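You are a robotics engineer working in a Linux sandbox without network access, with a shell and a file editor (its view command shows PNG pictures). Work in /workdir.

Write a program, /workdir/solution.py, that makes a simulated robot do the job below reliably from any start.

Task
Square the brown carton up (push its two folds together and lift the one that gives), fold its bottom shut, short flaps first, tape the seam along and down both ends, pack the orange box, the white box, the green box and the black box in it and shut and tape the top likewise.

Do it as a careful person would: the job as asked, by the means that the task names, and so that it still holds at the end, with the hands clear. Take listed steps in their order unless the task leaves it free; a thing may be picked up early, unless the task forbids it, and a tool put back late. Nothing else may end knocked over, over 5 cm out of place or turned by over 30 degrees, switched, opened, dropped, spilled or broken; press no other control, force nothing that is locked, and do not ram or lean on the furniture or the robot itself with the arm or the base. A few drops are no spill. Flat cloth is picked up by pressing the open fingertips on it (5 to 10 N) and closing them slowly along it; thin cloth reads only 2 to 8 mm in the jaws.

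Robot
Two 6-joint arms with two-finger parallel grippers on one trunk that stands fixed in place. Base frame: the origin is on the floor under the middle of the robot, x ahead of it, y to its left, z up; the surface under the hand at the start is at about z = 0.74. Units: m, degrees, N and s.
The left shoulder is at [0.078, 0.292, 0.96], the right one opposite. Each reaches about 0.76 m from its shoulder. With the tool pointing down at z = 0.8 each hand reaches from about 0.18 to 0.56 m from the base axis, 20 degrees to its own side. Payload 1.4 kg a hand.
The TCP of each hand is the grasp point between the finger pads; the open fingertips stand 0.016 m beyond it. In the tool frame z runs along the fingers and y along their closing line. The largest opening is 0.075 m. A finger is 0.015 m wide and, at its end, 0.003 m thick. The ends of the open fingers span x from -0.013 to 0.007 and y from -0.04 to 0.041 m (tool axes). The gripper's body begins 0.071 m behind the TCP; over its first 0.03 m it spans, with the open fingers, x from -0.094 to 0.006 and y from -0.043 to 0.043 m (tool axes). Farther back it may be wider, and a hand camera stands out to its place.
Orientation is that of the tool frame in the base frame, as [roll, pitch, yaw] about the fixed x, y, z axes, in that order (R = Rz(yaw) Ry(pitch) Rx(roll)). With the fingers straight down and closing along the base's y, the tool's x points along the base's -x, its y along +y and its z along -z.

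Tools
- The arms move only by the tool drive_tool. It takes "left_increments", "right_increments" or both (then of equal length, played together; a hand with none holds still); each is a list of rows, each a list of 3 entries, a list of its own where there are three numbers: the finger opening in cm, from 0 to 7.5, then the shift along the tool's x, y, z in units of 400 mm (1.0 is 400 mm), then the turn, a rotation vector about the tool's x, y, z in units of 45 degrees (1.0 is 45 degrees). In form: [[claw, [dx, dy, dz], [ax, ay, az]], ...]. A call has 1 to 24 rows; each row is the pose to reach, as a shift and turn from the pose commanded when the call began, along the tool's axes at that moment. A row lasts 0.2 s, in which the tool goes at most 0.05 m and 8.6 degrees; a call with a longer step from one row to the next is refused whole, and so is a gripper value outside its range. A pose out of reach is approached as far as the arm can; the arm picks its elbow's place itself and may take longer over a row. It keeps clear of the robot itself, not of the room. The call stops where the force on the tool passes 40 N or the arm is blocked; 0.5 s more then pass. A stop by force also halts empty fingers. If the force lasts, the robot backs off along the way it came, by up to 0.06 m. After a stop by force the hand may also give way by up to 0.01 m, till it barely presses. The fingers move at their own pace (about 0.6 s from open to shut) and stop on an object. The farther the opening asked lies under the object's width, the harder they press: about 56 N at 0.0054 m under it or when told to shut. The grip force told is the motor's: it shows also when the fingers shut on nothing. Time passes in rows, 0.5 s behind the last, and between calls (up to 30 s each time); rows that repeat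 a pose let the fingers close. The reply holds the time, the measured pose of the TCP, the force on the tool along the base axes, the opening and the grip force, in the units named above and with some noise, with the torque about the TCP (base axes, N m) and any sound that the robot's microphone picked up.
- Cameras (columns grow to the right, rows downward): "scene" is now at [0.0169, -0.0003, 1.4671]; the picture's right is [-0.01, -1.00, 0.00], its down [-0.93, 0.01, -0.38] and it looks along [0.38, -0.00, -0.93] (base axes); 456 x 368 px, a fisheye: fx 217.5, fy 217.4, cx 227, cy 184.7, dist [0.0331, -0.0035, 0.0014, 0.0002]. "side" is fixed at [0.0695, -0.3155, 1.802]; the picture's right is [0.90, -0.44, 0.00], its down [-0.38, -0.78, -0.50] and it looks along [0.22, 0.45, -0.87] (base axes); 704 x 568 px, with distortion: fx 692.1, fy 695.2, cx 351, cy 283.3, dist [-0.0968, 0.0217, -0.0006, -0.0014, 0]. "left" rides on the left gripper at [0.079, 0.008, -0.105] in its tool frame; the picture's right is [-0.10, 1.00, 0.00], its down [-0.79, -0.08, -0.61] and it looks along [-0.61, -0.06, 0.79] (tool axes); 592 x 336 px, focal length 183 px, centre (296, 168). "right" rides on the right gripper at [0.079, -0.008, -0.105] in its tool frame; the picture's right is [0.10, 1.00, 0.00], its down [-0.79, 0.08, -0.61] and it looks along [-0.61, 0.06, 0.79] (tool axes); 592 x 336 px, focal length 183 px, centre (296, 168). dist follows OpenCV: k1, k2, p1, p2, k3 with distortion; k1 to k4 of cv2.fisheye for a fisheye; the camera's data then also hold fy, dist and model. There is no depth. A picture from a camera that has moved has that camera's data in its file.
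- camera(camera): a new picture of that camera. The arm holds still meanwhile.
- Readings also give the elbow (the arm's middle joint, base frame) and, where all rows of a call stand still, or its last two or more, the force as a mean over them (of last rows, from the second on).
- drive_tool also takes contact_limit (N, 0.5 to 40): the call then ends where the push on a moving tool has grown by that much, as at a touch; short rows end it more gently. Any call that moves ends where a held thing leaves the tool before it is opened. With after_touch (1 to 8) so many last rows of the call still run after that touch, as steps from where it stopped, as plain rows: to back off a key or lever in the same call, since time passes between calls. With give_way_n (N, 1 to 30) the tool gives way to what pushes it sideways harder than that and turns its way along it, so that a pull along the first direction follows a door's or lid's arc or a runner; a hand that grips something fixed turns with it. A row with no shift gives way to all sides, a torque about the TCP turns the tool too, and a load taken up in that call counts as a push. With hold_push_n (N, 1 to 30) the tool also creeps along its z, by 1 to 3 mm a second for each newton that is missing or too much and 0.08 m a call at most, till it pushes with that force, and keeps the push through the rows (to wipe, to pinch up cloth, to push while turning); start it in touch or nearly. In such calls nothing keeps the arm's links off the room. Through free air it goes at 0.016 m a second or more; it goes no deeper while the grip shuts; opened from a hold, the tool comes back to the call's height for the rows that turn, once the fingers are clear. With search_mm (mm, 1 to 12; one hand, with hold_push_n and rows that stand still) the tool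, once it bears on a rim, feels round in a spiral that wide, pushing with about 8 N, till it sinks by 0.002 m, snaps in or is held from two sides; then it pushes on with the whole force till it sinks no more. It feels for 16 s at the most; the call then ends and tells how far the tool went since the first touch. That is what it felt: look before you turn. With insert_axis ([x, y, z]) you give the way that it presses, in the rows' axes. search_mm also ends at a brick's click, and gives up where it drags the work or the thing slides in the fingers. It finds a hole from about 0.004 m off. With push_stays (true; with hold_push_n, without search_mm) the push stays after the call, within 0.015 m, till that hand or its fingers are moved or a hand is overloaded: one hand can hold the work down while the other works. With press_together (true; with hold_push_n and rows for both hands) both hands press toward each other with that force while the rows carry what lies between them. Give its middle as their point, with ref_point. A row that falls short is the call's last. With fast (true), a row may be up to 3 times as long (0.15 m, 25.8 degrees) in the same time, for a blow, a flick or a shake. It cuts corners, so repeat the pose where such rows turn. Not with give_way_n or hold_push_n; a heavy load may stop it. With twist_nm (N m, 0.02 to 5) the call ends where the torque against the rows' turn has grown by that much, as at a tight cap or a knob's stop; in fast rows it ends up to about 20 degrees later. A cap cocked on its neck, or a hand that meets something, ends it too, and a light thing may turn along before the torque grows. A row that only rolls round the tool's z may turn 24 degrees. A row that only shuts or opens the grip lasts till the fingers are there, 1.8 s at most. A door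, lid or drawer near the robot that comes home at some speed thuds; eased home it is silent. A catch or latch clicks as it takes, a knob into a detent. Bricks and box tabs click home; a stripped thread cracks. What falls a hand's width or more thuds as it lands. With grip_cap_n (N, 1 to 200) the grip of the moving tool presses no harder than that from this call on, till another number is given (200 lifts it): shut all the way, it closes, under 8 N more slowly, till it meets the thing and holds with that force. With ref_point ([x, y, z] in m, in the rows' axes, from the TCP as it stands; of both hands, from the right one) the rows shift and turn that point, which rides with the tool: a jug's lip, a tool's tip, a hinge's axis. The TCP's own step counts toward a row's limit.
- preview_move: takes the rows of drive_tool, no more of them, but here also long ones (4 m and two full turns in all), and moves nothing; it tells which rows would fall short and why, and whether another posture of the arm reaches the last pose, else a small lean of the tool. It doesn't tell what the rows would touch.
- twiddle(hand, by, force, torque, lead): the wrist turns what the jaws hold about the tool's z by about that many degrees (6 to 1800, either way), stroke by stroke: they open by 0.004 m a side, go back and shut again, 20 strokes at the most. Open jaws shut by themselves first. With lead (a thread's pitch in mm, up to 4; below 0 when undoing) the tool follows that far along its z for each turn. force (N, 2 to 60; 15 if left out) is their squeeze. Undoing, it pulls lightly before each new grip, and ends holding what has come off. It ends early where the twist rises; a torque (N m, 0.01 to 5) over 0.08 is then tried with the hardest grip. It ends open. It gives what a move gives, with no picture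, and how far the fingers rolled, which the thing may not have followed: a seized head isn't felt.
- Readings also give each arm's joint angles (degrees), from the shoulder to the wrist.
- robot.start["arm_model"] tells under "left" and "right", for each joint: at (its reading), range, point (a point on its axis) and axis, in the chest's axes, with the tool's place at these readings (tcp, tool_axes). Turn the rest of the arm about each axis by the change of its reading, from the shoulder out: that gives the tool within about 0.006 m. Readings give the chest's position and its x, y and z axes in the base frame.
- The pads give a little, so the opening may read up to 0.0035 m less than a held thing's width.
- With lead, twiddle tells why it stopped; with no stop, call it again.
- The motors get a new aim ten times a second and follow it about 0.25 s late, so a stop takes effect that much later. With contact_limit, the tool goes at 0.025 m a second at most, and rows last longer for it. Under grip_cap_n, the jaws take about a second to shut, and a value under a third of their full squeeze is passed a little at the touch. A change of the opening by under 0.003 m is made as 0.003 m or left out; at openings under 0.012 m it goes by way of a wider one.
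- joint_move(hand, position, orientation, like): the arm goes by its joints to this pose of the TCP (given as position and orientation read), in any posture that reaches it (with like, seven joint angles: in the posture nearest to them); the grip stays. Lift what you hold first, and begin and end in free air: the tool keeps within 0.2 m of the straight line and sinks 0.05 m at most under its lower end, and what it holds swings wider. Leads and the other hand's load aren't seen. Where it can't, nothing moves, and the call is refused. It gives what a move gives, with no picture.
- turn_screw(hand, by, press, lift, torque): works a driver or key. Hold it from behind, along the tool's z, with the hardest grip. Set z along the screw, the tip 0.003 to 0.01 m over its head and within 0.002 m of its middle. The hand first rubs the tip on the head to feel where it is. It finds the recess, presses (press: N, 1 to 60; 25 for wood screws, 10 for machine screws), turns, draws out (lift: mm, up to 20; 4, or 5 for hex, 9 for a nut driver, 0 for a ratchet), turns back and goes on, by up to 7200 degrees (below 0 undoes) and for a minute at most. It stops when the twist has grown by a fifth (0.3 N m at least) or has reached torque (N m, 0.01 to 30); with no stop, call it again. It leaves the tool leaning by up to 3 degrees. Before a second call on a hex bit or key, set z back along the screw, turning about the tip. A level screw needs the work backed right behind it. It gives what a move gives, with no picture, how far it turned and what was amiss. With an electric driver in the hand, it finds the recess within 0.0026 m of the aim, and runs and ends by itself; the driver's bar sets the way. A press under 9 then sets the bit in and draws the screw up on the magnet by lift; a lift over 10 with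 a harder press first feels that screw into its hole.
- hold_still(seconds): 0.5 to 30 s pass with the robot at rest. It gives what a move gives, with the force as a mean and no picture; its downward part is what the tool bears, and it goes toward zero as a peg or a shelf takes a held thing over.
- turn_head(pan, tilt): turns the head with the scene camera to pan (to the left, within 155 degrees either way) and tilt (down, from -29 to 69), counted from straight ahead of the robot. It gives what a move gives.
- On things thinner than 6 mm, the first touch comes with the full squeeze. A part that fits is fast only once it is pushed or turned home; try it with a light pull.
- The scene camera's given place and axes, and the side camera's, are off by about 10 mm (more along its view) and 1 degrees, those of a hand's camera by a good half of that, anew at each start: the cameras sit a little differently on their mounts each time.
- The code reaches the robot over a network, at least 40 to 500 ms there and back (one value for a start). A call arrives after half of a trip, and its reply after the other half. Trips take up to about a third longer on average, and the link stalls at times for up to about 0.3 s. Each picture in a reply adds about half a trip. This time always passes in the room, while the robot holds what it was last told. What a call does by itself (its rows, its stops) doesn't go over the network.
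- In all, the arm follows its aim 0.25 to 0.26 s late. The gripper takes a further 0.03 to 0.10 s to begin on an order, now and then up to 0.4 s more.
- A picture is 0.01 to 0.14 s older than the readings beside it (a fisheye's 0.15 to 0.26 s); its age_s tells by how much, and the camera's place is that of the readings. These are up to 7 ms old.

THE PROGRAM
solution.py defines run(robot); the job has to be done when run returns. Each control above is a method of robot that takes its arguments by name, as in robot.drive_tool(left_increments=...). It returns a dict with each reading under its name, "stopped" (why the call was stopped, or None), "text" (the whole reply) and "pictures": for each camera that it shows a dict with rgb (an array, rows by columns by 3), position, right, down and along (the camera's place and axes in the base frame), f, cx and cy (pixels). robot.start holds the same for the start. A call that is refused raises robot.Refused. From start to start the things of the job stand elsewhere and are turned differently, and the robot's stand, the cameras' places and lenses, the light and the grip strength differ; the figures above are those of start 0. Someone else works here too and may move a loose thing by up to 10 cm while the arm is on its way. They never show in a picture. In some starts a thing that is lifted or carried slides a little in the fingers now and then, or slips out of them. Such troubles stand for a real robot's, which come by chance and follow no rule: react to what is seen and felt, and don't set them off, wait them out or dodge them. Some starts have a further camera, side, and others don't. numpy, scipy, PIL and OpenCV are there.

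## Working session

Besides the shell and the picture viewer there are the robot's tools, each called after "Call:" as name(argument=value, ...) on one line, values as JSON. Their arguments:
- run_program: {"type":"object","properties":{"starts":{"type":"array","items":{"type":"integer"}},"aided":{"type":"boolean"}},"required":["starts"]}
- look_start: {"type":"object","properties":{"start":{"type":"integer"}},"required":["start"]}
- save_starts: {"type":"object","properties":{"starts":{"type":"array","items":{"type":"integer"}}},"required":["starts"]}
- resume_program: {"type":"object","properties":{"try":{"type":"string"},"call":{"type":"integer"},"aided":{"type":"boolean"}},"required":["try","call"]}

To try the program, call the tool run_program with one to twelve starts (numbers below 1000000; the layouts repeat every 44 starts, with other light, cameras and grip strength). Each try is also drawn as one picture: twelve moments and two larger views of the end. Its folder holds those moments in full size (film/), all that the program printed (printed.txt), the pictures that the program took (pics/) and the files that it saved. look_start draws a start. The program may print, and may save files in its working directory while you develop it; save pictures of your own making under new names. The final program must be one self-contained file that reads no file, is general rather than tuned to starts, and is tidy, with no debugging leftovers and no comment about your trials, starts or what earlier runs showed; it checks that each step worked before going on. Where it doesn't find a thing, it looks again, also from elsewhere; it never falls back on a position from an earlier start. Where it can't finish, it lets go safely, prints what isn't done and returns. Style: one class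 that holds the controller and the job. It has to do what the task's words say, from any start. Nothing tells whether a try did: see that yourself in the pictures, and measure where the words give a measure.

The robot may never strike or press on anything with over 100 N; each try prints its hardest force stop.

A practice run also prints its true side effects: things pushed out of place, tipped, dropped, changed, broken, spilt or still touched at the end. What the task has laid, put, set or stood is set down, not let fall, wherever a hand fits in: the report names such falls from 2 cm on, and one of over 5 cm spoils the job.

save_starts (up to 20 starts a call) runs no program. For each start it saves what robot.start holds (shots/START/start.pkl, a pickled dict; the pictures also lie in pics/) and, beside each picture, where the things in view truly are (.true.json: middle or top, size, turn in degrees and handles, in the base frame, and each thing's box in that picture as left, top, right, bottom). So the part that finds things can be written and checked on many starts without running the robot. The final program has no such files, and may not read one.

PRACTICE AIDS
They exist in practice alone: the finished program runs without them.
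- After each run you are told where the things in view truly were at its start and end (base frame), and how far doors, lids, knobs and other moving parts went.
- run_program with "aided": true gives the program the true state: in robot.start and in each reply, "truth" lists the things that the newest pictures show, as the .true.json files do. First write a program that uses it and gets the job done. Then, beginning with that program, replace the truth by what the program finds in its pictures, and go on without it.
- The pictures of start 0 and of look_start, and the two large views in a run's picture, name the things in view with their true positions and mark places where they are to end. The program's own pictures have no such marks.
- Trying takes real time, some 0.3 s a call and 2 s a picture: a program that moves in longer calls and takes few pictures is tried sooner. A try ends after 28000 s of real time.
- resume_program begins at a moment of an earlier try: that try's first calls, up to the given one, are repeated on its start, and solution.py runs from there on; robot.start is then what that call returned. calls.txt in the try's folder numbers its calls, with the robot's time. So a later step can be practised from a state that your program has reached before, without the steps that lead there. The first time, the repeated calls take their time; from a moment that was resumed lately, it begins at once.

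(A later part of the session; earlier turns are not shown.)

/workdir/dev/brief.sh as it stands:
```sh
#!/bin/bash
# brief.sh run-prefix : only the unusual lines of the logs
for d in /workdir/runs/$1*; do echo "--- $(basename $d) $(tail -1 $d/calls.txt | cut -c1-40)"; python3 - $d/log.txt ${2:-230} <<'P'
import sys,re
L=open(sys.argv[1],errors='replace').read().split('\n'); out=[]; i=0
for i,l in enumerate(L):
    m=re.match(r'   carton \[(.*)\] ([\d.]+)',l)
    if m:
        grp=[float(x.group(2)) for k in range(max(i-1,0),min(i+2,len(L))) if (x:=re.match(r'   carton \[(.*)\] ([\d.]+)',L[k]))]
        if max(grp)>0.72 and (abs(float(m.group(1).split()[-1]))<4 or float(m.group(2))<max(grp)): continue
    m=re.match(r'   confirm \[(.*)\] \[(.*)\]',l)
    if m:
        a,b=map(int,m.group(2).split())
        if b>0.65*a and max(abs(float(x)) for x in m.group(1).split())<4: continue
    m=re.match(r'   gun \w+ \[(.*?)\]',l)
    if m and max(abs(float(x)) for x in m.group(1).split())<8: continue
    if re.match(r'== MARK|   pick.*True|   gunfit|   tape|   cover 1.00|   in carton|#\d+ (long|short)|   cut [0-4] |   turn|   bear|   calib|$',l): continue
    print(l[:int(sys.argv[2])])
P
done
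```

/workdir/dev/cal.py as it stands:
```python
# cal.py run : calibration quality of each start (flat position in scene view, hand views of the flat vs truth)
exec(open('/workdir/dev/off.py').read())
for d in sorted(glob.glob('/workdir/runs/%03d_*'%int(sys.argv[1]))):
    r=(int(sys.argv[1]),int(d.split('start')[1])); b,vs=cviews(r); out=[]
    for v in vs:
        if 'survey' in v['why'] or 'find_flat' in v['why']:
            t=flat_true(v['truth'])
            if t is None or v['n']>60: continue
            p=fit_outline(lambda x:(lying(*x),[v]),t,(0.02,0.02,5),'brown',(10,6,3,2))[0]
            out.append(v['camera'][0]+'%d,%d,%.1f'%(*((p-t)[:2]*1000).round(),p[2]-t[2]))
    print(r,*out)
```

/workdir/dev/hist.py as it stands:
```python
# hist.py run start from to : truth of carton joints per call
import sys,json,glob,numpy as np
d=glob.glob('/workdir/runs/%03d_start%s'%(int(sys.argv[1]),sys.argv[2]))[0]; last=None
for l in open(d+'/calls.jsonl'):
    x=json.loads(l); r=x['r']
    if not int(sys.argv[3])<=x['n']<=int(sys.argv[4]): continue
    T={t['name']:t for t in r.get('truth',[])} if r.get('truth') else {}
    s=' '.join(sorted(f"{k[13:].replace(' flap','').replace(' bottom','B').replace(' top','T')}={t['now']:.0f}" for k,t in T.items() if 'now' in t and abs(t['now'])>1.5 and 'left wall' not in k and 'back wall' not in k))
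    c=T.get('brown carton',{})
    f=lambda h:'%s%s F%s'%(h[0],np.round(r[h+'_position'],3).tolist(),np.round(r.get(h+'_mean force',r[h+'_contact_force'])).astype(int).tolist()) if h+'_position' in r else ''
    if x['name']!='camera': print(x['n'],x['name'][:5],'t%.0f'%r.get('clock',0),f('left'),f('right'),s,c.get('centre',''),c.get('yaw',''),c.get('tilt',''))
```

Call:
run_program(starts=[0,1,2,3,4,5], aided=true)

```text
start 0: the program ran to its end; ended at 582 s after 308 calls; force stops 1, the hardest at 46 N; side effects: none; picture: runs/066_start0/film.png
truly, at the start (base frame, m): orange box middle [0.312, -0.105, 0.757], turned -161.0 degrees; brown carton inside top [0.213, 0.156, 0.808], turned -80.0 degrees; white box middle [0.494, 0.079, 0.757], turned -22.0 degrees; green box middle [0.468, -0.028, 0.757], turned 59.0 degrees; black box middle [0.493, 0.218, 0.757], turned -96.0 degrees; brown carton left wall middle [0.247, 0.193, 0.748], turned to 2.0 degrees (shut 90.0, open 0.0); brown carton left top flap middle [0.321, 0.206, 0.748], turned to 0.0 degrees (shut 90.0, open 0.0); brown carton front top flap middle [0.33, 0.177, 0.742], turned to 0.0 degrees (shut 90.0, open 0.0); brown carton left bottom flap middle [0.173, 0.18, 0.748], turned to 0.0 degrees (shut 90.0, open 0.0); brown carton front bottom flap middle [0.175, 0.149, 0.742], turned to 0.0 degrees (shut 90.0, open 0.0); brown carton back wall middle [0.275, 0.035, 0.75], turned to 178.0 degrees (shut 90.0, open 0.0); blue case middle [0.5, -0.272, 0.761], turned -90.0 degrees; brown carton back top flap middle [0.353, 0.049, 0.75], turned to 0.0 degrees (shut 90.0, open 0.0); brown carton back bottom flap middle [0.197, 0.022, 0.75], turned to 0.0 degrees (shut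 90.0, open 0.0); brown carton right wall middle [0.28, 0.006, 0.744], turned to 2.0 degrees (shut 90.0, open 0.0); brown carton right top flap middle [0.354, 0.019, 0.744], turned to -0.0 degrees (shut 90.0, open 0.0)
truly, at the end (base frame, m): brown carton middle [0.358, -0.024, 0.851], turned -24.0 degrees; orange box middle [0.31, -0.303, 0.757], turned 178.0 degrees; brown carton inside top [0.386, 0.037, 0.891], turned -24.0 degrees; white box middle [0.308, -0.382, 0.757], turned -1.0 degrees; green box middle [0.309, -0.461, 0.757], turned -1.0 degrees; black box middle [0.309, -0.541, 0.757], turned 179.0 degrees; roll hub middle [0.24, 0.555, 0.756], turned -90.0 degrees; white guide roller middle [0.355, 0.535, 0.762], turned -90.0 degrees; clamp disc middle [0.25, 0.695, 0.747], turned -90.0 degrees; black guide roller middle [0.42, 0.535, 0.762], turned -90.0 degrees; red tape gun middle [0.367, 0.376, 0.769], turned 1.0 degrees; guard film roll middle [0.24, 0.835, 0.755], turned -90.0 degrees; red end cap middle [0.49, 0.535, 0.747], turned 90.0 degrees
truly, parts that move: brown carton left wall turns from 90 (shut) to 0 (open) degrees: 2 at the start, 2 to 135 on the way, 87.9 at the end; brown carton left top flap turns from 90 (shut) to 0 (open) degrees: 0 at the start, 0 to 5.6 on the way, 1.1 at the end; brown carton front top flap turns from 90 (shut) to 0 (open) degrees: 0 at the start, -0.1 to 5.6 on the way, 2.1 at the end; brown carton left bottom flap turns from 90 (shut) to 0 (open) degrees: 0 at the start, 0 to 168 on the way, 98.7 at the end; brown carton front bottom flap turns from 90 (shut) to 0 (open) degrees: 0 at the start, -4.7 to 90.9 on the way, 53.5 at the end; brown carton back wall turns from 90 (shut) to 0 (open) degrees: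 178 at the start, 45 to 178 on the way, 92.1 at the end; brown carton back top flap turns from 90 (shut) to 0 (open) degrees: 0 at the start, -0.6 to 1.8 on the way, 1 at the end; brown carton back bottom flap turns from 90 (shut) to 0 (open) degrees: 0 at the start, -20.6 to 90.7 on the way, 53.1 at the end

start 1: the program ran to its end; ended at 858 s after 491 calls; force stops 2, the hardest at 48 N; side effects: none; picture: runs/066_start1/film.png
truly, at the start (base frame, m): orange box middle [0.474, -0.158, 0.757], turned 171.0 degrees; brown carton inside top [0.294, 0.043, 0.808], turned -108.0 degrees; white box middle [0.522, -0.072, 0.757], turned 25.0 degrees; green box middle [0.589, 0.079, 0.757], turned -113.0 degrees; black box middle [0.509, 0.188, 0.757], turned -154.0 degrees; brown carton left bottom flap middle [0.269, 0.083, 0.748], turned to 0.0 degrees (shut 90.0, open 0.0); brown carton left wall middle [0.341, 0.06, 0.748], turned to 2.0 degrees (shut 90.0, open 0.0); brown carton front bottom flap middle [0.257, 0.055, 0.742], turned to 0.0 degrees (shut 90.0, open 0.0); brown carton left top flap middle [0.412, 0.037, 0.748], turned to 0.0 degrees (shut 90.0, open 0.0); brown carton front top flap middle [0.407, 0.007, 0.742], turned to 0.0 degrees (shut 90.0, open 0.0); red tape gun middle [0.411, 0.339, 0.769], turned 12.0 degrees; brown carton back bottom flap middle [0.217, -0.069, 0.75], turned to 0.0 degrees (shut 90.0, open 0.0); brown carton back wall middle [0.292, -0.092, 0.75], turned to 178.0 degrees (shut 90.0, open 0.0); brown carton back top flap middle [0.368, -0.116, 0.75], turned to 0.0 degrees (shut 90.0, open 0.0); brown carton right bottom flap middle [0.212, -0.098, 0.744], turned to -0.0 degrees (shut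 90.0, open 0.0); brown carton right wall middle [0.283, -0.121, 0.744], turned to 2.0 degrees (shut 90.0, open 0.0)
truly, at the end (base frame, m): brown carton middle [0.314, -0.018, 0.839], turned 62.0 degrees; orange box middle [0.387, 0.004, 0.954], turned -117.0 degrees; brown carton inside top [0.309, 0.059, 0.835], turned 62.0 degrees; white box middle [0.363, -0.457, 0.757], turned 1.0 degrees; green box middle [0.366, -0.537, 0.757], turned -180.0 degrees; black box middle [0.363, -0.382, 0.757], turned -179.0 degrees; roll hub middle [0.29, 0.505, 0.756], turned -90.0 degrees; clamp disc middle [0.3, 0.645, 0.747], turned -90.0 degrees; white guide roller middle [0.405, 0.485, 0.762], turned -90.0 degrees; black guide roller middle [0.47, 0.485, 0.762], turned -90.0 degrees; red tape gun middle [0.416, 0.344, 0.769], turned 13.0 degrees; guard film roll middle [0.29, 0.785, 0.755], turned -90.0 degrees
truly, parts that move: brown carton left bottom flap turns from 90 (shut) to 0 (open) degrees: 0 at the start, 0 to 166.8 on the way, 96.3 at the end; brown carton left wall turns from 90 (shut) to 0 (open) degrees: 2 at the start, 2 to 135.1 on the way, 87 at the end; brown carton front bottom flap turns from 90 (shut) to 0 (open) degrees: 0 at the start, -0.9 to 90.6 on the way, 90.2 at the end; brown carton left top flap turns from 90 (shut) to 0 (open) degrees: 0 at the start, 0 to 5.5 on the way, 1.4 at the end; brown carton front top flap turns from 90 (shut) to 0 (open) degrees: 0 at the start, -0.6 to 5.8 on the way, 1.1 at the end; brown carton back bottom flap turns from 90 (shut) to 0 (open) degrees: 0 at the start, -20.3 to 90.5 on the way, 88.2 at the end; brown carton back wall turns from 90 (shut) to 0 (open) degrees: 178 at the start, 45 to 178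 on the way, 93 at the end; brown carton back top flap turns from 90 (shut) to 0 (open) degrees: 0 at the start, -0.6 to 7.2 on the way, 1.4 at the end

start 2: the program ran to its end; ended at 905 s after 499 calls; force stops 0; side effects: none; picture: runs/066_start2/film.png
truly, at the start (base frame, m): orange box middle [0.466, -0.05, 0.757], turned 125.0 degrees; brown carton inside top [0.274, 0.194, 0.808], turned -83.0 degrees; white box middle [0.593, 0.025, 0.757], turned -21.0 degrees; green box middle [0.513, 0.125, 0.757], turned -16.0 degrees; black box middle [0.572, 0.213, 0.757], turned -100.0 degrees; brown carton left wall middle [0.31, 0.229, 0.748], turned to 2.0 degrees (shut 90.0, open 0.0); brown carton left top flap middle [0.384, 0.238, 0.748], turned to 0.0 degrees (shut 90.0, open 0.0); brown carton left bottom flap middle [0.235, 0.22, 0.748], turned to 0.0 degrees (shut 90.0, open 0.0); brown carton front top flap middle [0.392, 0.209, 0.742], turned to 0.0 degrees (shut 90.0, open 0.0); brown carton front bottom flap middle [0.235, 0.189, 0.742], turned to 0.0 degrees (shut 90.0, open 0.0); brown carton back wall middle [0.329, 0.07, 0.75], turned to 178.0 degrees (shut 90.0, open 0.0); brown carton back top flap middle [0.408, 0.08, 0.75], turned to 0.0 degrees (shut 90.0, open 0.0); brown carton back bottom flap middle [0.251, 0.06, 0.75], turned to 0.0 degrees (shut 90.0, open 0.0); red tape gun middle [0.391, 0.434, 0.769], turned 12.0 degrees; brown carton right wall middle [0.333, 0.04, 0.744], turned to 2.0 degrees (shut 90.0, open 0.0); brown carton right top flap middle [0.408, 0.049, 0.744], turned to -0.0 degrees (shut 90.0, open 0.0)
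truly, at the end (base frame, m): brown carton middle [0.427, -0.052, 0.851], turned -14.0 degrees; orange box middle [0.371, -0.305, 0.757], turned 180.0 degrees; brown carton inside top [0.443, 0.012, 0.891], turned -14.0 degrees; white box middle [0.372, -0.544, 0.757], turned -1.0 degrees; green box middle [0.371, -0.463, 0.757], turned 0.0 degrees; black box middle [0.369, -0.385, 0.757], turned 180.0 degrees; roll hub middle [0.29, 0.605, 0.756], turned -90.0 degrees; white guide roller middle [0.405, 0.585, 0.762], turned -90.0 degrees; clamp disc middle [0.3, 0.745, 0.747], turned -90.0 degrees; red tape gun middle [0.425, 0.441, 0.769], turned 16.0 degrees; black guide roller middle [0.47, 0.585, 0.762], turned -90.0 degrees
truly, parts that move: brown carton left wall turns from 90 (shut) to 0 (open) degrees: 2 at the start, 2 to 135.1 on the way, 90.6 at the end; brown carton left top flap turns from 90 (shut) to 0 (open) degrees: 0 at the start, 0 to 5.6 on the way, 0.9 at the end; brown carton left bottom flap turns from 90 (shut) to 0 (open) degrees: 0 at the start, 0 to 167.6 on the way, 97.9 at the end; brown carton front top flap turns from 90 (shut) to 0 (open) degrees: 0 at the start, -0.9 to 6 on the way, 0.6 at the end; brown carton front bottom flap turns from 90 (shut) to 0 (open) degrees: 0 at the start, -1 to 90.6 on the way, 90.5 at the end; brown carton back wall turns from 90 (shut) to 0 (open) degrees: 178 at the start, 45 to 178 on the way, 89.4 at the end; brown carton back top flap turns from 90 (shut) to 0 (open) degrees: 0 at the start, -0.9 to 8.2 on the way, 0.1 at the end; brown carton back bottom flap turns from 90 (shut) to 0 (open) degrees: 0 at the start, -28.2 to 90.9 on the way, 90.8 at the end

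start 3: the program ran to its end; ended at 1023 s after 532 calls; force stops 3, the hardest at 63 N; side effects: none; picture: runs/066_start3/film.png
truly, at the start (base frame, m): brown carton middle [0.413, 0.095, 0.742], turned -65.0 degrees; orange box middle [0.729, -0.091, 0.757], turned -178.0 degrees; brown carton inside top [0.378, 0.078, 0.808], turned -65.0 degrees; white box middle [0.713, -0.01, 0.757], turned -176.0 degrees; green box middle [0.571, 0.186, 0.757], turned 61.0 degrees; black box middle [0.714, 0.23, 0.757], turned 94.0 degrees; brown carton left wall middle [0.4, 0.122, 0.748], turned to 2.0 degrees (shut 90.0, open 0.0); brown carton back bottom flap middle [0.398, -0.056, 0.75], turned to 0.0 degrees (shut 90.0, open 0.0); brown carton left top flap middle [0.468, 0.154, 0.748], turned to 0.0 degrees (shut 90.0, open 0.0); brown carton left bottom flap middle [0.333, 0.09, 0.748], turned to 0.0 degrees (shut 90.0, open 0.0); brown carton front top flap middle [0.485, 0.129, 0.742], turned to 0.0 degrees (shut 90.0, open 0.0); brown carton back wall middle [0.469, -0.022, 0.75], turned to 178.0 degrees (shut 90.0, open 0.0); brown carton front bottom flap middle [0.342, 0.061, 0.742], turned to 0.0 degrees (shut 90.0, open 0.0); red tape gun middle [0.544, 0.373, 0.769], turned 7.0 degrees; brown carton back top flap middle [0.54, 0.011, 0.75], turned to 0.0 degrees (shut 90.0, open 0.0); roll hub middle [0.39, 0.555, 0.756], turned -90.0 degrees
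truly, at the end (base frame, m): brown carton middle [0.4, -0.031, 0.838], turned 67.0 degrees; orange box middle [0.383, 0.084, 0.953], turned -101.0 degrees; brown carton inside top [0.463, 0.015, 0.842], turned 67.0 degrees; white box middle [0.407, -0.383, 0.757], turned 178.0 degrees; green box middle [0.408, -0.304, 0.757], turned -180.0 degrees; black box middle [0.406, -0.541, 0.757], turned 179.0 degrees; roll hub middle [0.39, 0.555, 0.756], turned -90.0 degrees; clamp disc middle [0.4, 0.695, 0.747], turned -90.0 degrees; white guide roller middle [0.505, 0.535, 0.762], turned -90.0 degrees
truly, parts that move: brown carton left wall turns from 90 (shut) to 0 (open) degrees: 2 at the start, 2 to 135 on the way, 87.1 at the end; brown carton back bottom flap turns from 90 (shut) to 0 (open) degrees: 0 at the start, -21.1 to 90.8 on the way, 90.1 at the end; brown carton left top flap turns from 90 (shut) to 0 (open) degrees: 0 at the start, 0 to 1.4 on the way, 1.4 at the end; brown carton left bottom flap turns from 90 (shut) to 0 (open) degrees: 0 at the start, 0 to 167.1 on the way, 96.6 at the end; brown carton front top flap turns from 90 (shut) to 0 (open) degrees: 0 at the start, -0.6 to 5.2 on the way, 0.9 at the end; brown carton back wall turns from 90 (shut) to 0 (open) degrees: 178 at the start, 45 to 178 on the way, 92.9 at the end; brown carton front bottom flap turns from 90 (shut) to 0 (open) degrees: 0 at the start, -6.4 to 90.8 on the way, 90.3 at the end; brown carton back top flap turns from 90 (shut) to 0 (open) degrees: 0 at the start, -0.1 to 6.6 on the way, 1.2 at the end

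start 4: the program ran to its end; ended at 602 s after 287 calls; force stops 0; side effects: wp case was pushed out of place; picture: runs/066_start4/film.png
truly, at the start (base frame, m): orange box middle [0.459, -0.033, 0.757], turned -56.0 degrees; brown carton inside top [0.257, 0.195, 0.808], turned -78.0 degrees; white box middle [0.563, -0.037, 0.757], turned 119.0 degrees; green box middle [0.549, 0.167, 0.757], turned 134.0 degrees; black box middle [0.57, 0.298, 0.757], turned 37.0 degrees; brown carton left wall middle [0.29, 0.233, 0.748], turned to 2.0 degrees (shut 90.0, open 0.0); brown carton left top flap middle [0.363, 0.249, 0.748], turned to 0.0 degrees (shut 90.0, open 0.0); brown carton front top flap middle [0.373, 0.22, 0.742], turned to 0.0 degrees (shut 90.0, open 0.0); brown carton left bottom flap middle [0.216, 0.218, 0.748], turned to 0.0 degrees (shut 90.0, open 0.0); brown carton front bottom flap middle [0.219, 0.187, 0.742], turned to 0.0 degrees (shut 90.0, open 0.0); red tape gun middle [0.329, 0.432, 0.769], turned 6.0 degrees; brown carton back wall middle [0.323, 0.077, 0.75], turned to 178.0 degrees (shut 90.0, open 0.0); brown carton back top flap middle [0.4, 0.093, 0.75], turned to 0.0 degrees (shut 90.0, open 0.0); brown carton back bottom flap middle [0.246, 0.06, 0.75], turned to 0.0 degrees (shut 90.0, open 0.0); brown carton right wall middle [0.329, 0.047, 0.744], turned to 2.0 degrees (shut 90.0, open 0.0); brown carton right top flap middle [0.403, 0.063, 0.744], turned to -0.0 degrees (shut 90.0, open 0.0)
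truly, at the end (base frame, m): brown carton middle [0.37, -0.026, 0.851], turned -24.0 degrees; orange box middle [0.319, -0.305, 0.757], turned -1.0 degrees; brown carton inside top [0.397, 0.035, 0.891], turned -24.0 degrees; white box middle [0.317, -0.383, 0.757], turned 180.0 degrees; green box middle [0.317, -0.463, 0.757], turned 179.0 degrees; black box middle [0.317, -0.543, 0.757], turned 0.0 degrees; roll hub middle [0.24, 0.605, 0.756], turned -90.0 degrees; red tape gun middle [0.329, 0.432, 0.769], turned 6.0 degrees; white guide roller middle [0.355, 0.585, 0.762], turned -90.0 degrees; clamp disc middle [0.25, 0.745, 0.747], turned -90.0 degrees; black guide roller middle [0.42, 0.585, 0.762], turned -90.0 degrees; red end cap middle [0.49, 0.585, 0.747], turned 90.0 degrees
truly, parts that move: brown carton left wall turns from 90 (shut) to 0 (open) degrees: 2 at the start, 2 to 135.1 on the way, 87 at the end; brown carton left top flap turns from 90 (shut) to 0 (open) degrees: 0 at the start, -0.2 to 5.9 on the way, 1.1 at the end; brown carton front top flap turns from 90 (shut) to 0 (open) degrees: 0 at the start, -0.1 to 5.7 on the way, 2.2 at the end; brown carton left bottom flap turns from 90 (shut) to 0 (open) degrees: 0 at the start, 0 to 167.7 on the way, 98.9 at the end; brown carton front bottom flap turns from 90 (shut) to 0 (open) degrees: 0 at the start, -0.4 to 90.6 on the way, 53.3 at the end; brown carton back wall turns from 90 (shut) to 0 (open) degrees: 178 at the start, 45 to 178 on the way, 93 at the end; brown carton back top flap turns from 90 (shut) to 0 (open) degrees: 0 at the start, -1.1 to 3 on the way, 1 at the end; brown carton back bottom flap turns from 90 (shut) to 0 (open) degrees: 0 at the start, -20.6 to 90.6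 on the way, 53 at the end

start 5: the program ran to its end; ended at 1189 s after 675 calls; force stops 0; side effects: none; picture: runs/066_start5/film.png
truly, at the start (base frame, m): orange box middle [0.668, -0.043, 0.757], turned 109.0 degrees; brown carton inside top [0.326, 0.1, 0.808], turned -74.0 degrees; white box middle [0.57, -0.054, 0.757], turned -52.0 degrees; green box middle [0.508, -0.161, 0.757], turned 179.0 degrees; black box middle [0.672, 0.17, 0.757], turned -83.0 degrees; brown carton left bottom flap middle [0.283, 0.119, 0.748], turned to 0.0 degrees (shut 90.0, open 0.0); brown carton left wall middle [0.356, 0.139, 0.748], turned to 2.0 degrees (shut 90.0, open 0.0); brown carton front bottom flap middle [0.288, 0.089, 0.742], turned to 0.0 degrees (shut 90.0, open 0.0); brown carton left top flap middle [0.428, 0.159, 0.748], turned to 0.0 degrees (shut 90.0, open 0.0); brown carton front top flap middle [0.44, 0.131, 0.742], turned to 0.0 degrees (shut 90.0, open 0.0); brown carton back bottom flap middle [0.323, -0.036, 0.75], turned to 0.0 degrees (shut 90.0, open 0.0); brown carton back wall middle [0.399, -0.015, 0.75], turned to 178.0 degrees (shut 90.0, open 0.0); brown carton right bottom flap middle [0.335, -0.064, 0.744], turned to -0.0 degrees (shut 90.0, open 0.0); brown carton back top flap middle [0.475, 0.006, 0.75], turned to 0.0 degrees (shut 90.0, open 0.0); brown carton right wall middle [0.407, -0.044, 0.744], turned to 2.0 degrees (shut 90.0, open 0.0); red tape gun middle [0.488, 0.337, 0.769], turned 10.0 degrees
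truly, at the end (base frame, m): brown carton middle [0.383, -0.064, 0.787], turned 155.0 degrees; orange box middle [0.346, 0.011, 0.764], turned 65.0 degrees; brown carton inside top [0.411, -0.003, 0.748], turned 155.0 degrees; white box middle [0.401, -0.01, 0.76], turned 64.0 degrees; green box middle [0.343, 0.014, 0.798], turned -113.0 degrees; black box middle [0.4, -0.008, 0.794], turned 65.0 degrees; roll hub middle [0.34, 0.505, 0.756], turned -90.0 degrees; clamp disc middle [0.35, 0.645, 0.747], turned -90.0 degrees; white guide roller middle [0.455, 0.485, 0.762], turned -90.0 degrees; guard film roll middle [0.34, 0.785, 0.755], turned -90.0 degrees; black guide roller middle [0.52, 0.485, 0.762], turned -90.0 degrees
truly, parts that move: brown carton left bottom flap turns from 90 (shut) to 0 (open) degrees: 0 at the start, 0 to 166.8 on the way, 94.9 at the end; brown carton left wall turns from 90 (shut) to 0 (open) degrees: 2 at the start, 2 to 135 on the way, 87.1 at the end; brown carton front bottom flap turns from 90 (shut) to 0 (open) degrees: 0 at the start, -1.4 to 90.6 on the way, 90 at the end; brown carton left top flap turns from 90 (shut) to 0 (open) degrees: 0 at the start, 0 to 165.1 on the way, 97.1 at the end; brown carton front top flap turns from 90 (shut) to 0 (open) degrees: 0 at the start, -0.5 to 90.6 on the way, 90.2 at the end; brown carton back bottom flap turns from 90 (shut) to 0 (open) degrees: 0 at the start, -24.6 to 90.6 on the way, 90 at the end; brown carton back wall turns from 90 (shut) to 0 (open) degrees: 178 at the start, 45 to 178 on the way, 92.9 at the end; brown carton right bottom flap turns from 90 (shut) to 0 (open) degrees: -0 at the start, -0 to 166.5 on the way, 89.7 at the end
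```

```bash
cd /workdir; dev/brief.sh 066 200 | awk 'NR<=110'
```

```text
--- 066_start0 308 581.7 s drive_tool
   pick green right [ 4.     0.    -0.001  0.014] 0.0747 False
#77 STOPPED stopped in row 10 (right hand): the held thing left the tool; the commanded pose is now the measured one
#233 STOPPED stopped in row 19 (left hand): the force on the tool passed its limit at 46 N (the readings are from after the
#233 FAILED bottom | stopped in row 19 (left hand): the force on the tool passed its limit at 46 N (the reading | play<play<move<follow<push_short_flaps<push_short_flaps<fold_short_flaps<fold_bottom
#233  l[0.335 0.055 0.904] F[-4.  2. 16.] r[ 0.435 -0.008  0.904] F[-2. -3.  3.] backB=-7 frontB=-5 leftB=77 right wall=86 rightB=77 [0.362, -0.021, 0.851] -26.0 90
   carton [  0.387   0.041 -24.181  -1.619] 0.72 {'upper': (0, 95, 0, 95)}
#281 left hand out of reach, a row 1 (row 1: the arm would meet the robot's body; short by 0.014 m and 0.0 degrees)
#281 FAILED tape1 | left hand out of reach, approached as far as the arm can | play<play<move<settle<take_gun<tape_seam
#281  l[0.302 0.36  0.784] F[ 1. -0.  1.] r[ 0.178 -0.524  0.99 ] F[-0. -0. -0.] leftB=99 [0.358, -0.024, 0.851] -24.0 90
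#292 left hand out of reach, a row 1 (row 1: the arm would meet the robot's body; short by 0.011 m and 0.0 degrees)
#292 FAILED tape1 | left hand out of reach, approached as far as the arm can | play<play<move<settle<take_gun<tape_seam
#292  l[0.308 0.356 0.786] F[0. 1. 0.] r[ 0.176 -0.522  0.991] F[-0. -2.  1.] leftB=99 [0.358, -0.024, 0.851] -24.0 90
#303 left hand out of reach, a row 1 (row 1: the arm would meet the robot's body; short by 0.009 m and 0.0 degrees)
#303 FAILED tape1 | left hand out of reach, approached as far as the arm can | play<play<move<settle<take_gun<tape_seam
#303  l[0.309 0.359 0.785] F[-0.  1.  1.] r[ 0.176 -0.522  0.99 ] F[ 1. -1.  1.] leftB=99 [0.358, -0.024, 0.851] -24.0 90
Stopped, as left hand out of reach, approached as far as the arm can. Not done: tape1, over, orange, white, green, black, top, tape2.
--- 066_start1 491 858.1 s drive_tool
   see white right [10.  1. -0.] 0.96 
#67 STOPPED stopped in row 7 (right hand): the arm was blocked; the commanded pose is now the measured one
   see green right [11.  7. -0.] 0.89 
#153 STOPPED stopped in row 18 (right hand): the arm was blocked; the commanded pose is now the measured one
   see green scene [14.  1.  5.] 0.85 tilt 2
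   carton [  0.389   0.011 -22.968  -1.451] 0.70 {'upper': (0, 95, 0, 95)}
   gun left [-8.  0. -2.] [-8.  1.  1.]
   gun right [-4.  6. -8.] [-4.  7. -4.]
#403 STOPPED stopped in row 11 (right hand): the force on the tool passed its limit at 48 N (the readings are from after th
#403 FAILED over | stopped in row 11 (right hand): the force on the tool passed its limit at 48 N (the readin | play<play<move<follow<turn_over
#403  l[0.441 0.068 0.836] F[2. 4. 3.] r[ 0.386 -0.063  0.834] F[-3. -6.  4.] backB=88 frontB=90 leftB=97 rightB=96 [0.362, -0.049, 0.788] 159.0 89
   carton [  0.423  -0.008 -23.913  -1.139] 0.60 {'upper': (0, 0, 0, 0)}
   carton [  0.423  -0.008 -23.771  -1.165] 0.64 {'upper': (0, 0, 0, 0)}
   carton [  0.389   0.009 -28.116  -0.407] 0.61 {'upper': (0, 0, 0, 0)}
!! joint limit right -5.7 [ 39.  47.  42.  94.  70. -23.] swing<stow_box<stow_box
!! joint limit right -5.7 [ 39.  47.  42.  94.  70. -23.] move<settle<stow_box
#455 STOPPED stopped in row 2 (right hand): the force on the tool passed its limit at 48 N (the readings are from after the
#455 FAILED orange | stopped in row 2 (right hand): the force on the tool passed its limit at 48 N (the reading | play<play<settle<stow_box<stow_box<pack_box
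#455  l[0.178 0.506 0.99 ] F[ 1. -0.  0.] r[ 0.375 -0.014  0.959] F[ 3. -3. 12.] backB=88 frontB=90 leftB=96 right wall=87 rightB=95 rightT=8 [0.313, -0.018, 0.838] 63.0 93
#456 right hand out of reach,  row 1 (row 1: joint 4 at its end (1 is at the shoulder); short by 0.005 m and 0.0 degrees)
#457 right hand out of reach,  row 1 (row 1: joint 4 at its end (1 is at the shoulder); short by 0.006 m and 2.0 degrees)
   carton [  0.372   0.022 -60.775   0.812] 0.00 {'upper': (0, 0, 0, 0)}
   carton [  0.37    0.027 -62.542  -0.086] 0.00 {'upper': (0, 0, 0, 0)}
   carton [  0.38    0.025 -60.47    0.063] 0.00 {'upper': (0, 0, 0, 0)}
   carton [  0.369   0.014 -29.      0.   ] 0.00 {'upper': (0, 0, 0, 0)}
#468 right hand out of reach,  row 1 (row 1: joint 4 at its end (1 is at the shoulder); short by 0.01 m and 3.0 degrees)
#468 FAILED orange | right hand out of reach, approached as far as the arm can | play<play<swing<viewpoints<seek<seek_carton<find_carton<place_carton<pack_box
#468  l[0.18  0.506 0.992] F[1. 1. 0.] r[ 0.37  -0.012  0.952] F[-1. -0. -0.] backB=88 frontB=90 leftB=96 right wall=87 rightB=95 [0.314, -0.018, 0.839] 62.0 93
!! joint limit right -6.7 [ 37.  46.  38.  95.  77. -25.] move<back_off<let_go
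#471 right hand out of reach,  row 1 (row 1: joint 4 at its end (1 is at the shoulder); short by 0.036 m and 8.0 degrees)
#472 right hand out of reach,  row 1 (row 1: joint 4 at its end (1 is at the shoulder); short by 0.016 m and 4.0 degrees)
#473 right hand out of reach,  row 1 (row 1: joint 4 at its end (1 is at the shoulder); short by 0.039 m and 6.0 degrees)
   carton [  0.376   0.025 -59.92   -0.247] 0.00 {'upper': (0, 0, 0, 0)}
   carton [  0.398   0.042 -58.421  -5.447] 0.00 {'upper': (0, 0, 0, 0)}
   carton [  0.372   0.02  -60.399   0.333] 0.00 {'upper': (0, 0, 0, 0)}
   carton [  0.376   0.011 -27.883   0.527] 0.00 {'upper': (0, 0, 0, 0)}
   carton [  0.391   0.13  -20.74   -1.374] 0.00 {'upper': (0, 0, 0, 0)}
#486 FAILED orange | the standing carton was not found | seek<seek_carton<find_carton<place_carton<pack_box
#486  l[0.177 0.508 0.991] F[-0. -0. -1.] r[ 0.155 -0.55   1.019] F[ 1. -2.  1.]  [0.314, -0.018, 0.839] 62.0 93
Stopped, as the standing carton was not found. Not done: orange, white, green, black, top, tape2.
--- 066_start2 499 904.9 s drive_tool
   carton [ 0.312  0.141  6.825 -0.104] 0.71 
   carton [ 0.312  0.141  6.832 -0.099] 0.71 
!! joint limit left -1.7 [ 6. 76. 14. 90. 92. 85.] move<pick_box<pick_box
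   see black scene [-1.  1. -0.] 0.47 tilt 2
   see black scene [ 4.  2. -0.] 0.48 tilt 2
   carton [  0.405   0.039 -26.59   -4.053] 0.84 {'upper': (0, 0, 0, 0)}
   carton [  0.402   0.045 -22.364  -1.784] 0.70 {'upper': (0, 95, 0, 95)}
#306 FAILED tape1 | the roller left the seam | draw<draw<start_tape<start_tape<tape_seam
#306  l[0.444 0.008 0.897] F[-2. -1. 12.] r[0.345 0.082 1.116] F[-2. -1. -6.] backB=87 backT=8 frontB=91 leftB=98 [0.378, -0.014, 0.851] -22.0 90
   gun right [ 6.  4. -8.] [ 6.  3. -7.]
#375 FAILED tape1 | the roller left the seam | draw<draw<start_tape<start_tape<tape_seam
#375  l[0.444 0.006 0.896] F[-2.  2. 13.] r[0.341 0.072 1.117] F[-2. -0. -6.] backB=88 frontB=91 frontT=3 leftB=98 [0.375, -0.028, 0.851] -21.0 90
   gun right [12.  2. -7.] [12.  0. -7.]
   gun left [-8. -2. -6.] [-8. -2. -0.]
   gun right [  7.   4. -11.] [ 6.  4. -6.]
#471 FAILED tape1 | the roller is caught at the far end | finish_tape<tape_seam
#471  l[0.427 0.078 0.897] F[-1. -0. 13.] r[ 0.656 -0.04   1.11 ] F[-6. -0. -0.] backB=91 frontB=90 leftB=98 [0.427, -0.053, 0.851] -14.0 90
   gun right [ 9.  3. -7.] [ 9.  1. -4.]
Stopped, as the roller is caught at the far end. Not done: tape1, over, orange, white, green, black, top, tape2.
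--- 066_start3 532 1022.4 s drive_tool
#82 STOPPED stopped in row 2 (right hand): the force on the tool passed its limit at 47 N (the readings are from after the
#248 FAILED squared | the carton did not open | open_flat<square_up
#248  l[0.432 0.163 0.743] F[-3.  5.  0.] r[ 0.45  -0.156  0.754] F[-0. -4.  0.]  [0.435, 0.068, 0.745] -88.0 1
#302 STOPPED stopped in row 19 (left hand): the force on the tool passed its limit at 50 N (the readings are from after the
#302 FAILED bottom | stopped in row 19 (left hand): the force on the tool passed its limit at 50 N (the reading | play<play<move<follow<push_short_flaps<push_short_flaps<fold_short_flaps<fold_bottom
#302  l[0.345 0.061 0.906] F[-3.  2. 14.] r[ 0.437 -0.005  0.906] F[-0. -2.  3.] backB=-8 frontB=-6 leftB=76 right wall=86 rightB=76 [0.361, -0.018, 0.851] -29.0 90
   carton [  0.395   0.038 -29.179  -4.231] 0.75 {'upper': (0, 95, 0, 95)}
   confirm [-1.  0. -0.] [54 31]
   carton [  0.393   0.048 -23.386  -2.959] 0.69 {'upper': (0, 95, 0, 95)}
   gun left [-8. -2. -3.] [-9. -3. -0.]
!! joint limit right -4.4 [ 43.  51.  36.  92.  68. -21.] settle<stow_box<stow_box
!! joint limit right -4.0 [ 43.  51.  36.  92.  68. -21.] settle<stow_box<stow_box
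#503 STOPPED stopped in row 4 (right hand): the force on the tool passed its limit at 63 N (the readings are from after the
#503 FAILED orange | stopped in row 4 (right hand): the force on the tool passed its limit at 63 N (the reading | play<play<move<stow_box<stow_box<pack_box
#503  l[0.17  0.525 0.997] F[ 0.  0. -0.] r[0.398 0.049 0.946] F[-2. -4.  9.] backB=90 frontB=90 leftB=97 [0.39, -0.034, 0.841] 39.0 88
#507 right hand out of reach,  row 1 (row 1: the arm can't take that pose from this posture; short by 0.0 m and 5.0 degrees)
   see orange scene [  21. -571.  -69.] 0.15 
   see orange scene [113.  10.  71.] 0.24 
   see orange scene [  21. -571.  -69.] 0.15 
   see orange scene [111.  10.  71.] 0.24 
   see orange scene [ 156. -536.  -71.] 0.13 
   see orange scene [111.  15.  75.] 0.25 
   see orange scene [ -21. -592.  -67.] 0.13 
   see orange scene [107.   2.  69.] 0.24 
#517 STOPPED stopped in row 16 (left hand): the arm was blocked (arm near the other arm); the commanded pose is now the mea
#517 FAILED orange | stopped in row 16 (left hand): the arm was blocked (arm near the other arm); the commanded | play<play<swing<viewpoints<seek<find_boxes<pack_box
#517  l[0.51  0.18  1.053] F[4. 1. 2.] r[0.399 0.046 0.948] F[ 0. -0.  0.] backB=90 frontB=90 leftB=97 right wall=87 [0.389, -0.035, 0.838] 63.0 87
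   carton [  0.414   0.037 -24.904  -2.208] 0.71 {'upper': (0, 0, 0, 0)}
   see orange scene [-134. -410.   87.] 0.00 
   see orange scene [158.  47. -88.] 0.60 
   see orange right [157. -54. -86.] 0.00 tilt 14
```

```bash
cd /workdir; dev/brief.sh 066_start4 200 | head -12;  dev/brief.sh 066_start5 200; for s in 0 1 2 3 4 5; do echo $s; grep -a -B1 -A3 "MARK stood" runs/066_start$s/log.txt | cut -c1-90 | tail -3; n=$(grep -a "MARK stood" runs/066_start$s/log.txt | awk '{print $5}'); python3 dev/hist.py 66 $s $((n-8)) $((n-3)) | sed 's/ r\[.*\] F\[[^]]*\]//' | cut -c1-90 ; done
```

```text
--- 066_start4 287 601.3 s drive_tool
   carton [  0.398   0.038 -23.249  -1.164] 0.72 {'upper': (0, 95, 0, 95)}
#260 left hand out of reach, a row 1 (row 1: the arm would meet the robot's body; short by 0.014 m and 0.0 degrees)
#260 FAILED tape1 | left hand out of reach, approached as far as the arm can | play<play<move<settle<take_gun<tape_seam
#260  l[0.269 0.409 0.789] F[-0.  1.  1.] r[ 0.175 -0.529  0.994] F[ 0. -1. -0.]  [0.37, -0.026, 0.851] -24.0 90
#271 left hand out of reach, a row 1 (row 1: the arm would meet the robot's body; short by 0.018 m and 0.0 degrees)
#271 FAILED tape1 | left hand out of reach, approached as far as the arm can | play<play<move<settle<take_gun<tape_seam
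#271  l[0.268 0.411 0.791] F[0. 0. 2.] r[ 0.173 -0.528  0.993] F[ 1. -1. -0.]  [0.37, -0.026, 0.851] -24.0 90
#282 left hand out of reach, a row 1 (row 1: the arm would meet the robot's body; short by 0.017 m and 0.0 degrees)
#282 FAILED tape1 | left hand out of reach, approached as far as the arm can | play<play<move<settle<take_gun<tape_seam
#282  l[0.269 0.409 0.79 ] F[-0.  1.  0.] r[ 0.174 -0.527  0.994] F[ 0. -1.  0.]  [0.37, -0.026, 0.851] -24.0 90
Stopped, as left hand out of reach, approached as far as the arm can. Not done: tape1, over, orange, white, green, black, top, tape2.
--- 066_start5 675 1188.5 s drive_tool
   carton [ 0.372  0.046 15.933 -0.276] 0.63 
   carton [ 0.372  0.046 15.935 -0.279] 0.64 
   see orange scene [-1. -1. -9.] 0.71 
   carton [  0.397   0.008 -23.397  -1.925] 0.68 {'upper': (0, 95, 0, 95)}
The carton is packed, and shut and taped at both ends.
0
   carton [  0.393   0.032 -27.304  -0.88 ] 0.76 {'upper': (0, 0, 0, 0)}
   carton [  0.393   0.032 -26.976  -0.28 ] 0.59 {'upper': (0, 95, 0, 95)}
   confirm [-1. -1.  0.] [47 33]
218 drive t411 l[0.262, 0.064, 0.881] F[-1, 2, 1] right wall=92   
219 drive t413 l[0.278, 0.057, 0.922] F[0, -1, -1] backB=-21 frontT=6 right wall=92   
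220 drive t417 l[0.433, 0.094, 0.976] F[-3, 1, -1] backB=-7 right wall=90   
221 drive t420 l[0.431, 0.094, 0.956] F[0, 0, 7] backB=-8 right wall=90   
222 drive t421 l[0.433, 0.092, 0.956] F[0, 0, 2] backB=-8 right wall=90   
1
   carton [  0.389   0.004 -27.035  -0.029] 0.82 {'upper': (0, 0, 0, 0)}
   carton [  0.39    0.004 -26.784   0.46 ] 0.57 {'upper': (0, 95, 0, 95)}
   confirm [-2.  0. -0.] [47 35]
237 drive t414 l[0.24, 0.028, 0.886] F[-1, 3, 0] right wall=92   
238 drive t416 l[0.253, 0.021, 0.928] F[1, 0, 0] backB=-20 frontT=6 right wall=94   
239 drive t420 l[0.419, 0.058, 0.986] F[0, 0, 0] backB=-7 right wall=91   
240 drive t422 l[0.416, 0.059, 0.964] F[0, 1, 8] backB=-8 right wall=91   
241 drive t424 l[0.419, 0.057, 0.963] F[0, 0, 2] backB=-7 right wall=91   
2
   carton [  0.405   0.039 -26.59   -4.053] 0.84 {'upper': (0, 0, 0, 0)}
   carton [  0.407   0.038 -26.149  -2.845] 0.57 {'upper': (0, 95, 0, 95)}
   confirm [ 1. -0.  0.] [45 32]
209 drive t388 l[0.265, 0.068, 0.882] F[-1, 2, 1]    
210 drive t391 l[0.28, 0.062, 0.923] F[1, 0, -1] backB=-28 frontT=6   
211 drive t395 l[0.43, 0.096, 0.977] F[0, 0, -1] backB=-10   
212 drive t398 l[0.433, 0.094, 0.956] F[1, 0, 2] backB=-10 frontT=2   
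213 drive t400 l[0.433, 0.094, 0.955] F[1, 0, 1] backB=-10 frontT=2   
3
   carton [  0.396   0.036 -28.358  -0.226] 0.80 {'upper': (0, 0, 0, 0)}
   carton [  0.397   0.036 -27.925   0.485] 0.53 {'upper': (0, 95, 0, 95)}
   confirm [-3.  1. -0.] [44 35]
286 drive t559 l[0.353, 0.091, 0.877] F[-2, 1, 2]  [0.438, 0.08, 0.742] -89.0 0
287 drive t562 l[0.369, 0.086, 0.921] F[1, -1, -1] backB=-21 frontT=5 [0.436, 0.077, 0.753
288 drive t566 l[0.433, 0.098, 0.976] F[0, 0, 0] backB=-8 [0.371, -0.027, 0.884] -26.0 90
289 drive t569 l[0.433, 0.097, 0.955] F[0, 0, 0] backB=-8 [0.372, -0.028, 0.863] -26.0 91
290 drive t570 l[0.434, 0.096, 0.954] F[0, 0, 1] backB=-8 [0.363, -0.026, 0.851] -28.0 90
4
   carton [  0.398   0.031 -27.091  -0.322] 0.76 {'upper': (0, 0, 0, 0)}
   carton [  0.399   0.031 -26.429   0.707] 0.55 {'upper': (0, 95, 0, 95)}
   confirm [ 0. -1.  1.] [45 36]
211 drive t440 l[0.264, 0.067, 0.878] F[-1, 2, 0]    
212 drive t442 l[0.279, 0.061, 0.918] F[1, 0, -1] backB=-21 frontT=5   
213 drive t447 l[0.431, 0.098, 0.977] F[-1, 1, 0] backB=-7   
214 drive t449 l[0.432, 0.097, 0.955] F[1, 0, 0] backB=-7   
215 drive t451 l[0.432, 0.096, 0.955] F[1, -1, 1] backB=-7   
5
   carton [  0.397   0.002 -27.682  -2.536] 0.84 {'upper': (0, 0, 0, 0)}
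   carton [  0.398   0.002 -27.131  -1.817] 0.54 {'upper': (0, 95, 0, 95)}
   confirm [-1.  1. -0.] [41 35]
236 drive t440 l[0.305, 0.055, 0.868] F[-1, 2, 1]    
237 drive t443 l[0.32, 0.049, 0.91] F[1, -1, -1] backB=-25 frontT=5   
238 drive t447 l[0.428, 0.068, 0.976] F[0, 1, 0] backB=-9   
239 drive t449 l[0.43, 0.067, 0.953] F[1, -1, 0] backB=-9   
240 drive t451 l[0.429, 0.066, 0.953] F[0, 0, 0] backB=-9   
```

```bash
cd /workdir; python3 dev/cal.py 66
```

```text
(66, 0) s-5,-1,-0.1 l-5,0,-0.1 l-4,0,0.4 l-3,0,-0.5 l-4,0,-0.2 l-4,1,-0.2 l-3,-1,0.4 l-3,0,0.1 r-3,0,-0.3 r-3,0,-0.1 r-3,0,-0.0 r-4,-1,0.2 r-3,-1,0.3 r-3,0,-0.0 r-3,0,-0.0 s-4,-1,-0.1 s-4,-1,-0.1
(66, 1) l2,1,0.2 l3,0,0.1 l3,0,-0.1 l3,0,0.1 l3,0,-0.0 l4,0,0.4 l3,1,0.1 r4,0,0.0 r4,0,0.1 r3,0,-0.2 r3,0,0.0 r3,1,0.2 r4,0,-0.3 r4,2,-0.0
(66, 2) s-1,2,0.1 l-2,3,0.5 l0,-3,0.1 l-1,2,-0.2 l-1,2,0.3 l0,3,0.3 l2,3,0.5 l1,3,0.5 r-1,2,-0.0 r0,3,0.2 r0,2,0.1 r-1,3,0.2 r0,2,0.3 r1,2,-0.0 r0,2,-0.0 s-1,2,0.1 s-1,2,0.1
(66, 3) l1,1,-0.3 l1,0,-0.4 l1,0,-0.5 l0,0,-0.4 l1,0,-0.5 l1,0,-0.2 l0,0,-0.3 r0,0,-0.4 r1,2,0.1 r1,-3,-0.3 r0,0,-0.4 r1,0,-0.3 r1,1,-0.7 r1,-1,-0.2
(66, 4) s-4,-1,0.6 l-5,-1,0.8 l-4,-2,0.4 l-3,-1,0.3 l-3,-1,0.9 l-4,-1,0.5 l-2,-1,0.8 l-3,0,0.5 r-3,-1,0.6 r-3,0,0.6 r-3,-1,0.6 r-4,-1,0.8 r-3,-1,0.6 r-3,-1,0.5 r-3,-1,0.2 s-4,-1,0.7 s-4,-1,0.7
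(66, 5) l0,1,-0.1 l0,0,-0.3 l1,0,-0.4 l0,1,-0.4 l0,0,-0.5 l1,1,0.0 l0,1,-0.3 r1,0,-0.6 r1,1,-0.1 r0,0,-0.4 r0,0,-0.4 r1,1,-0.3 r1,1,-0.7 r0,0,-0.4
```

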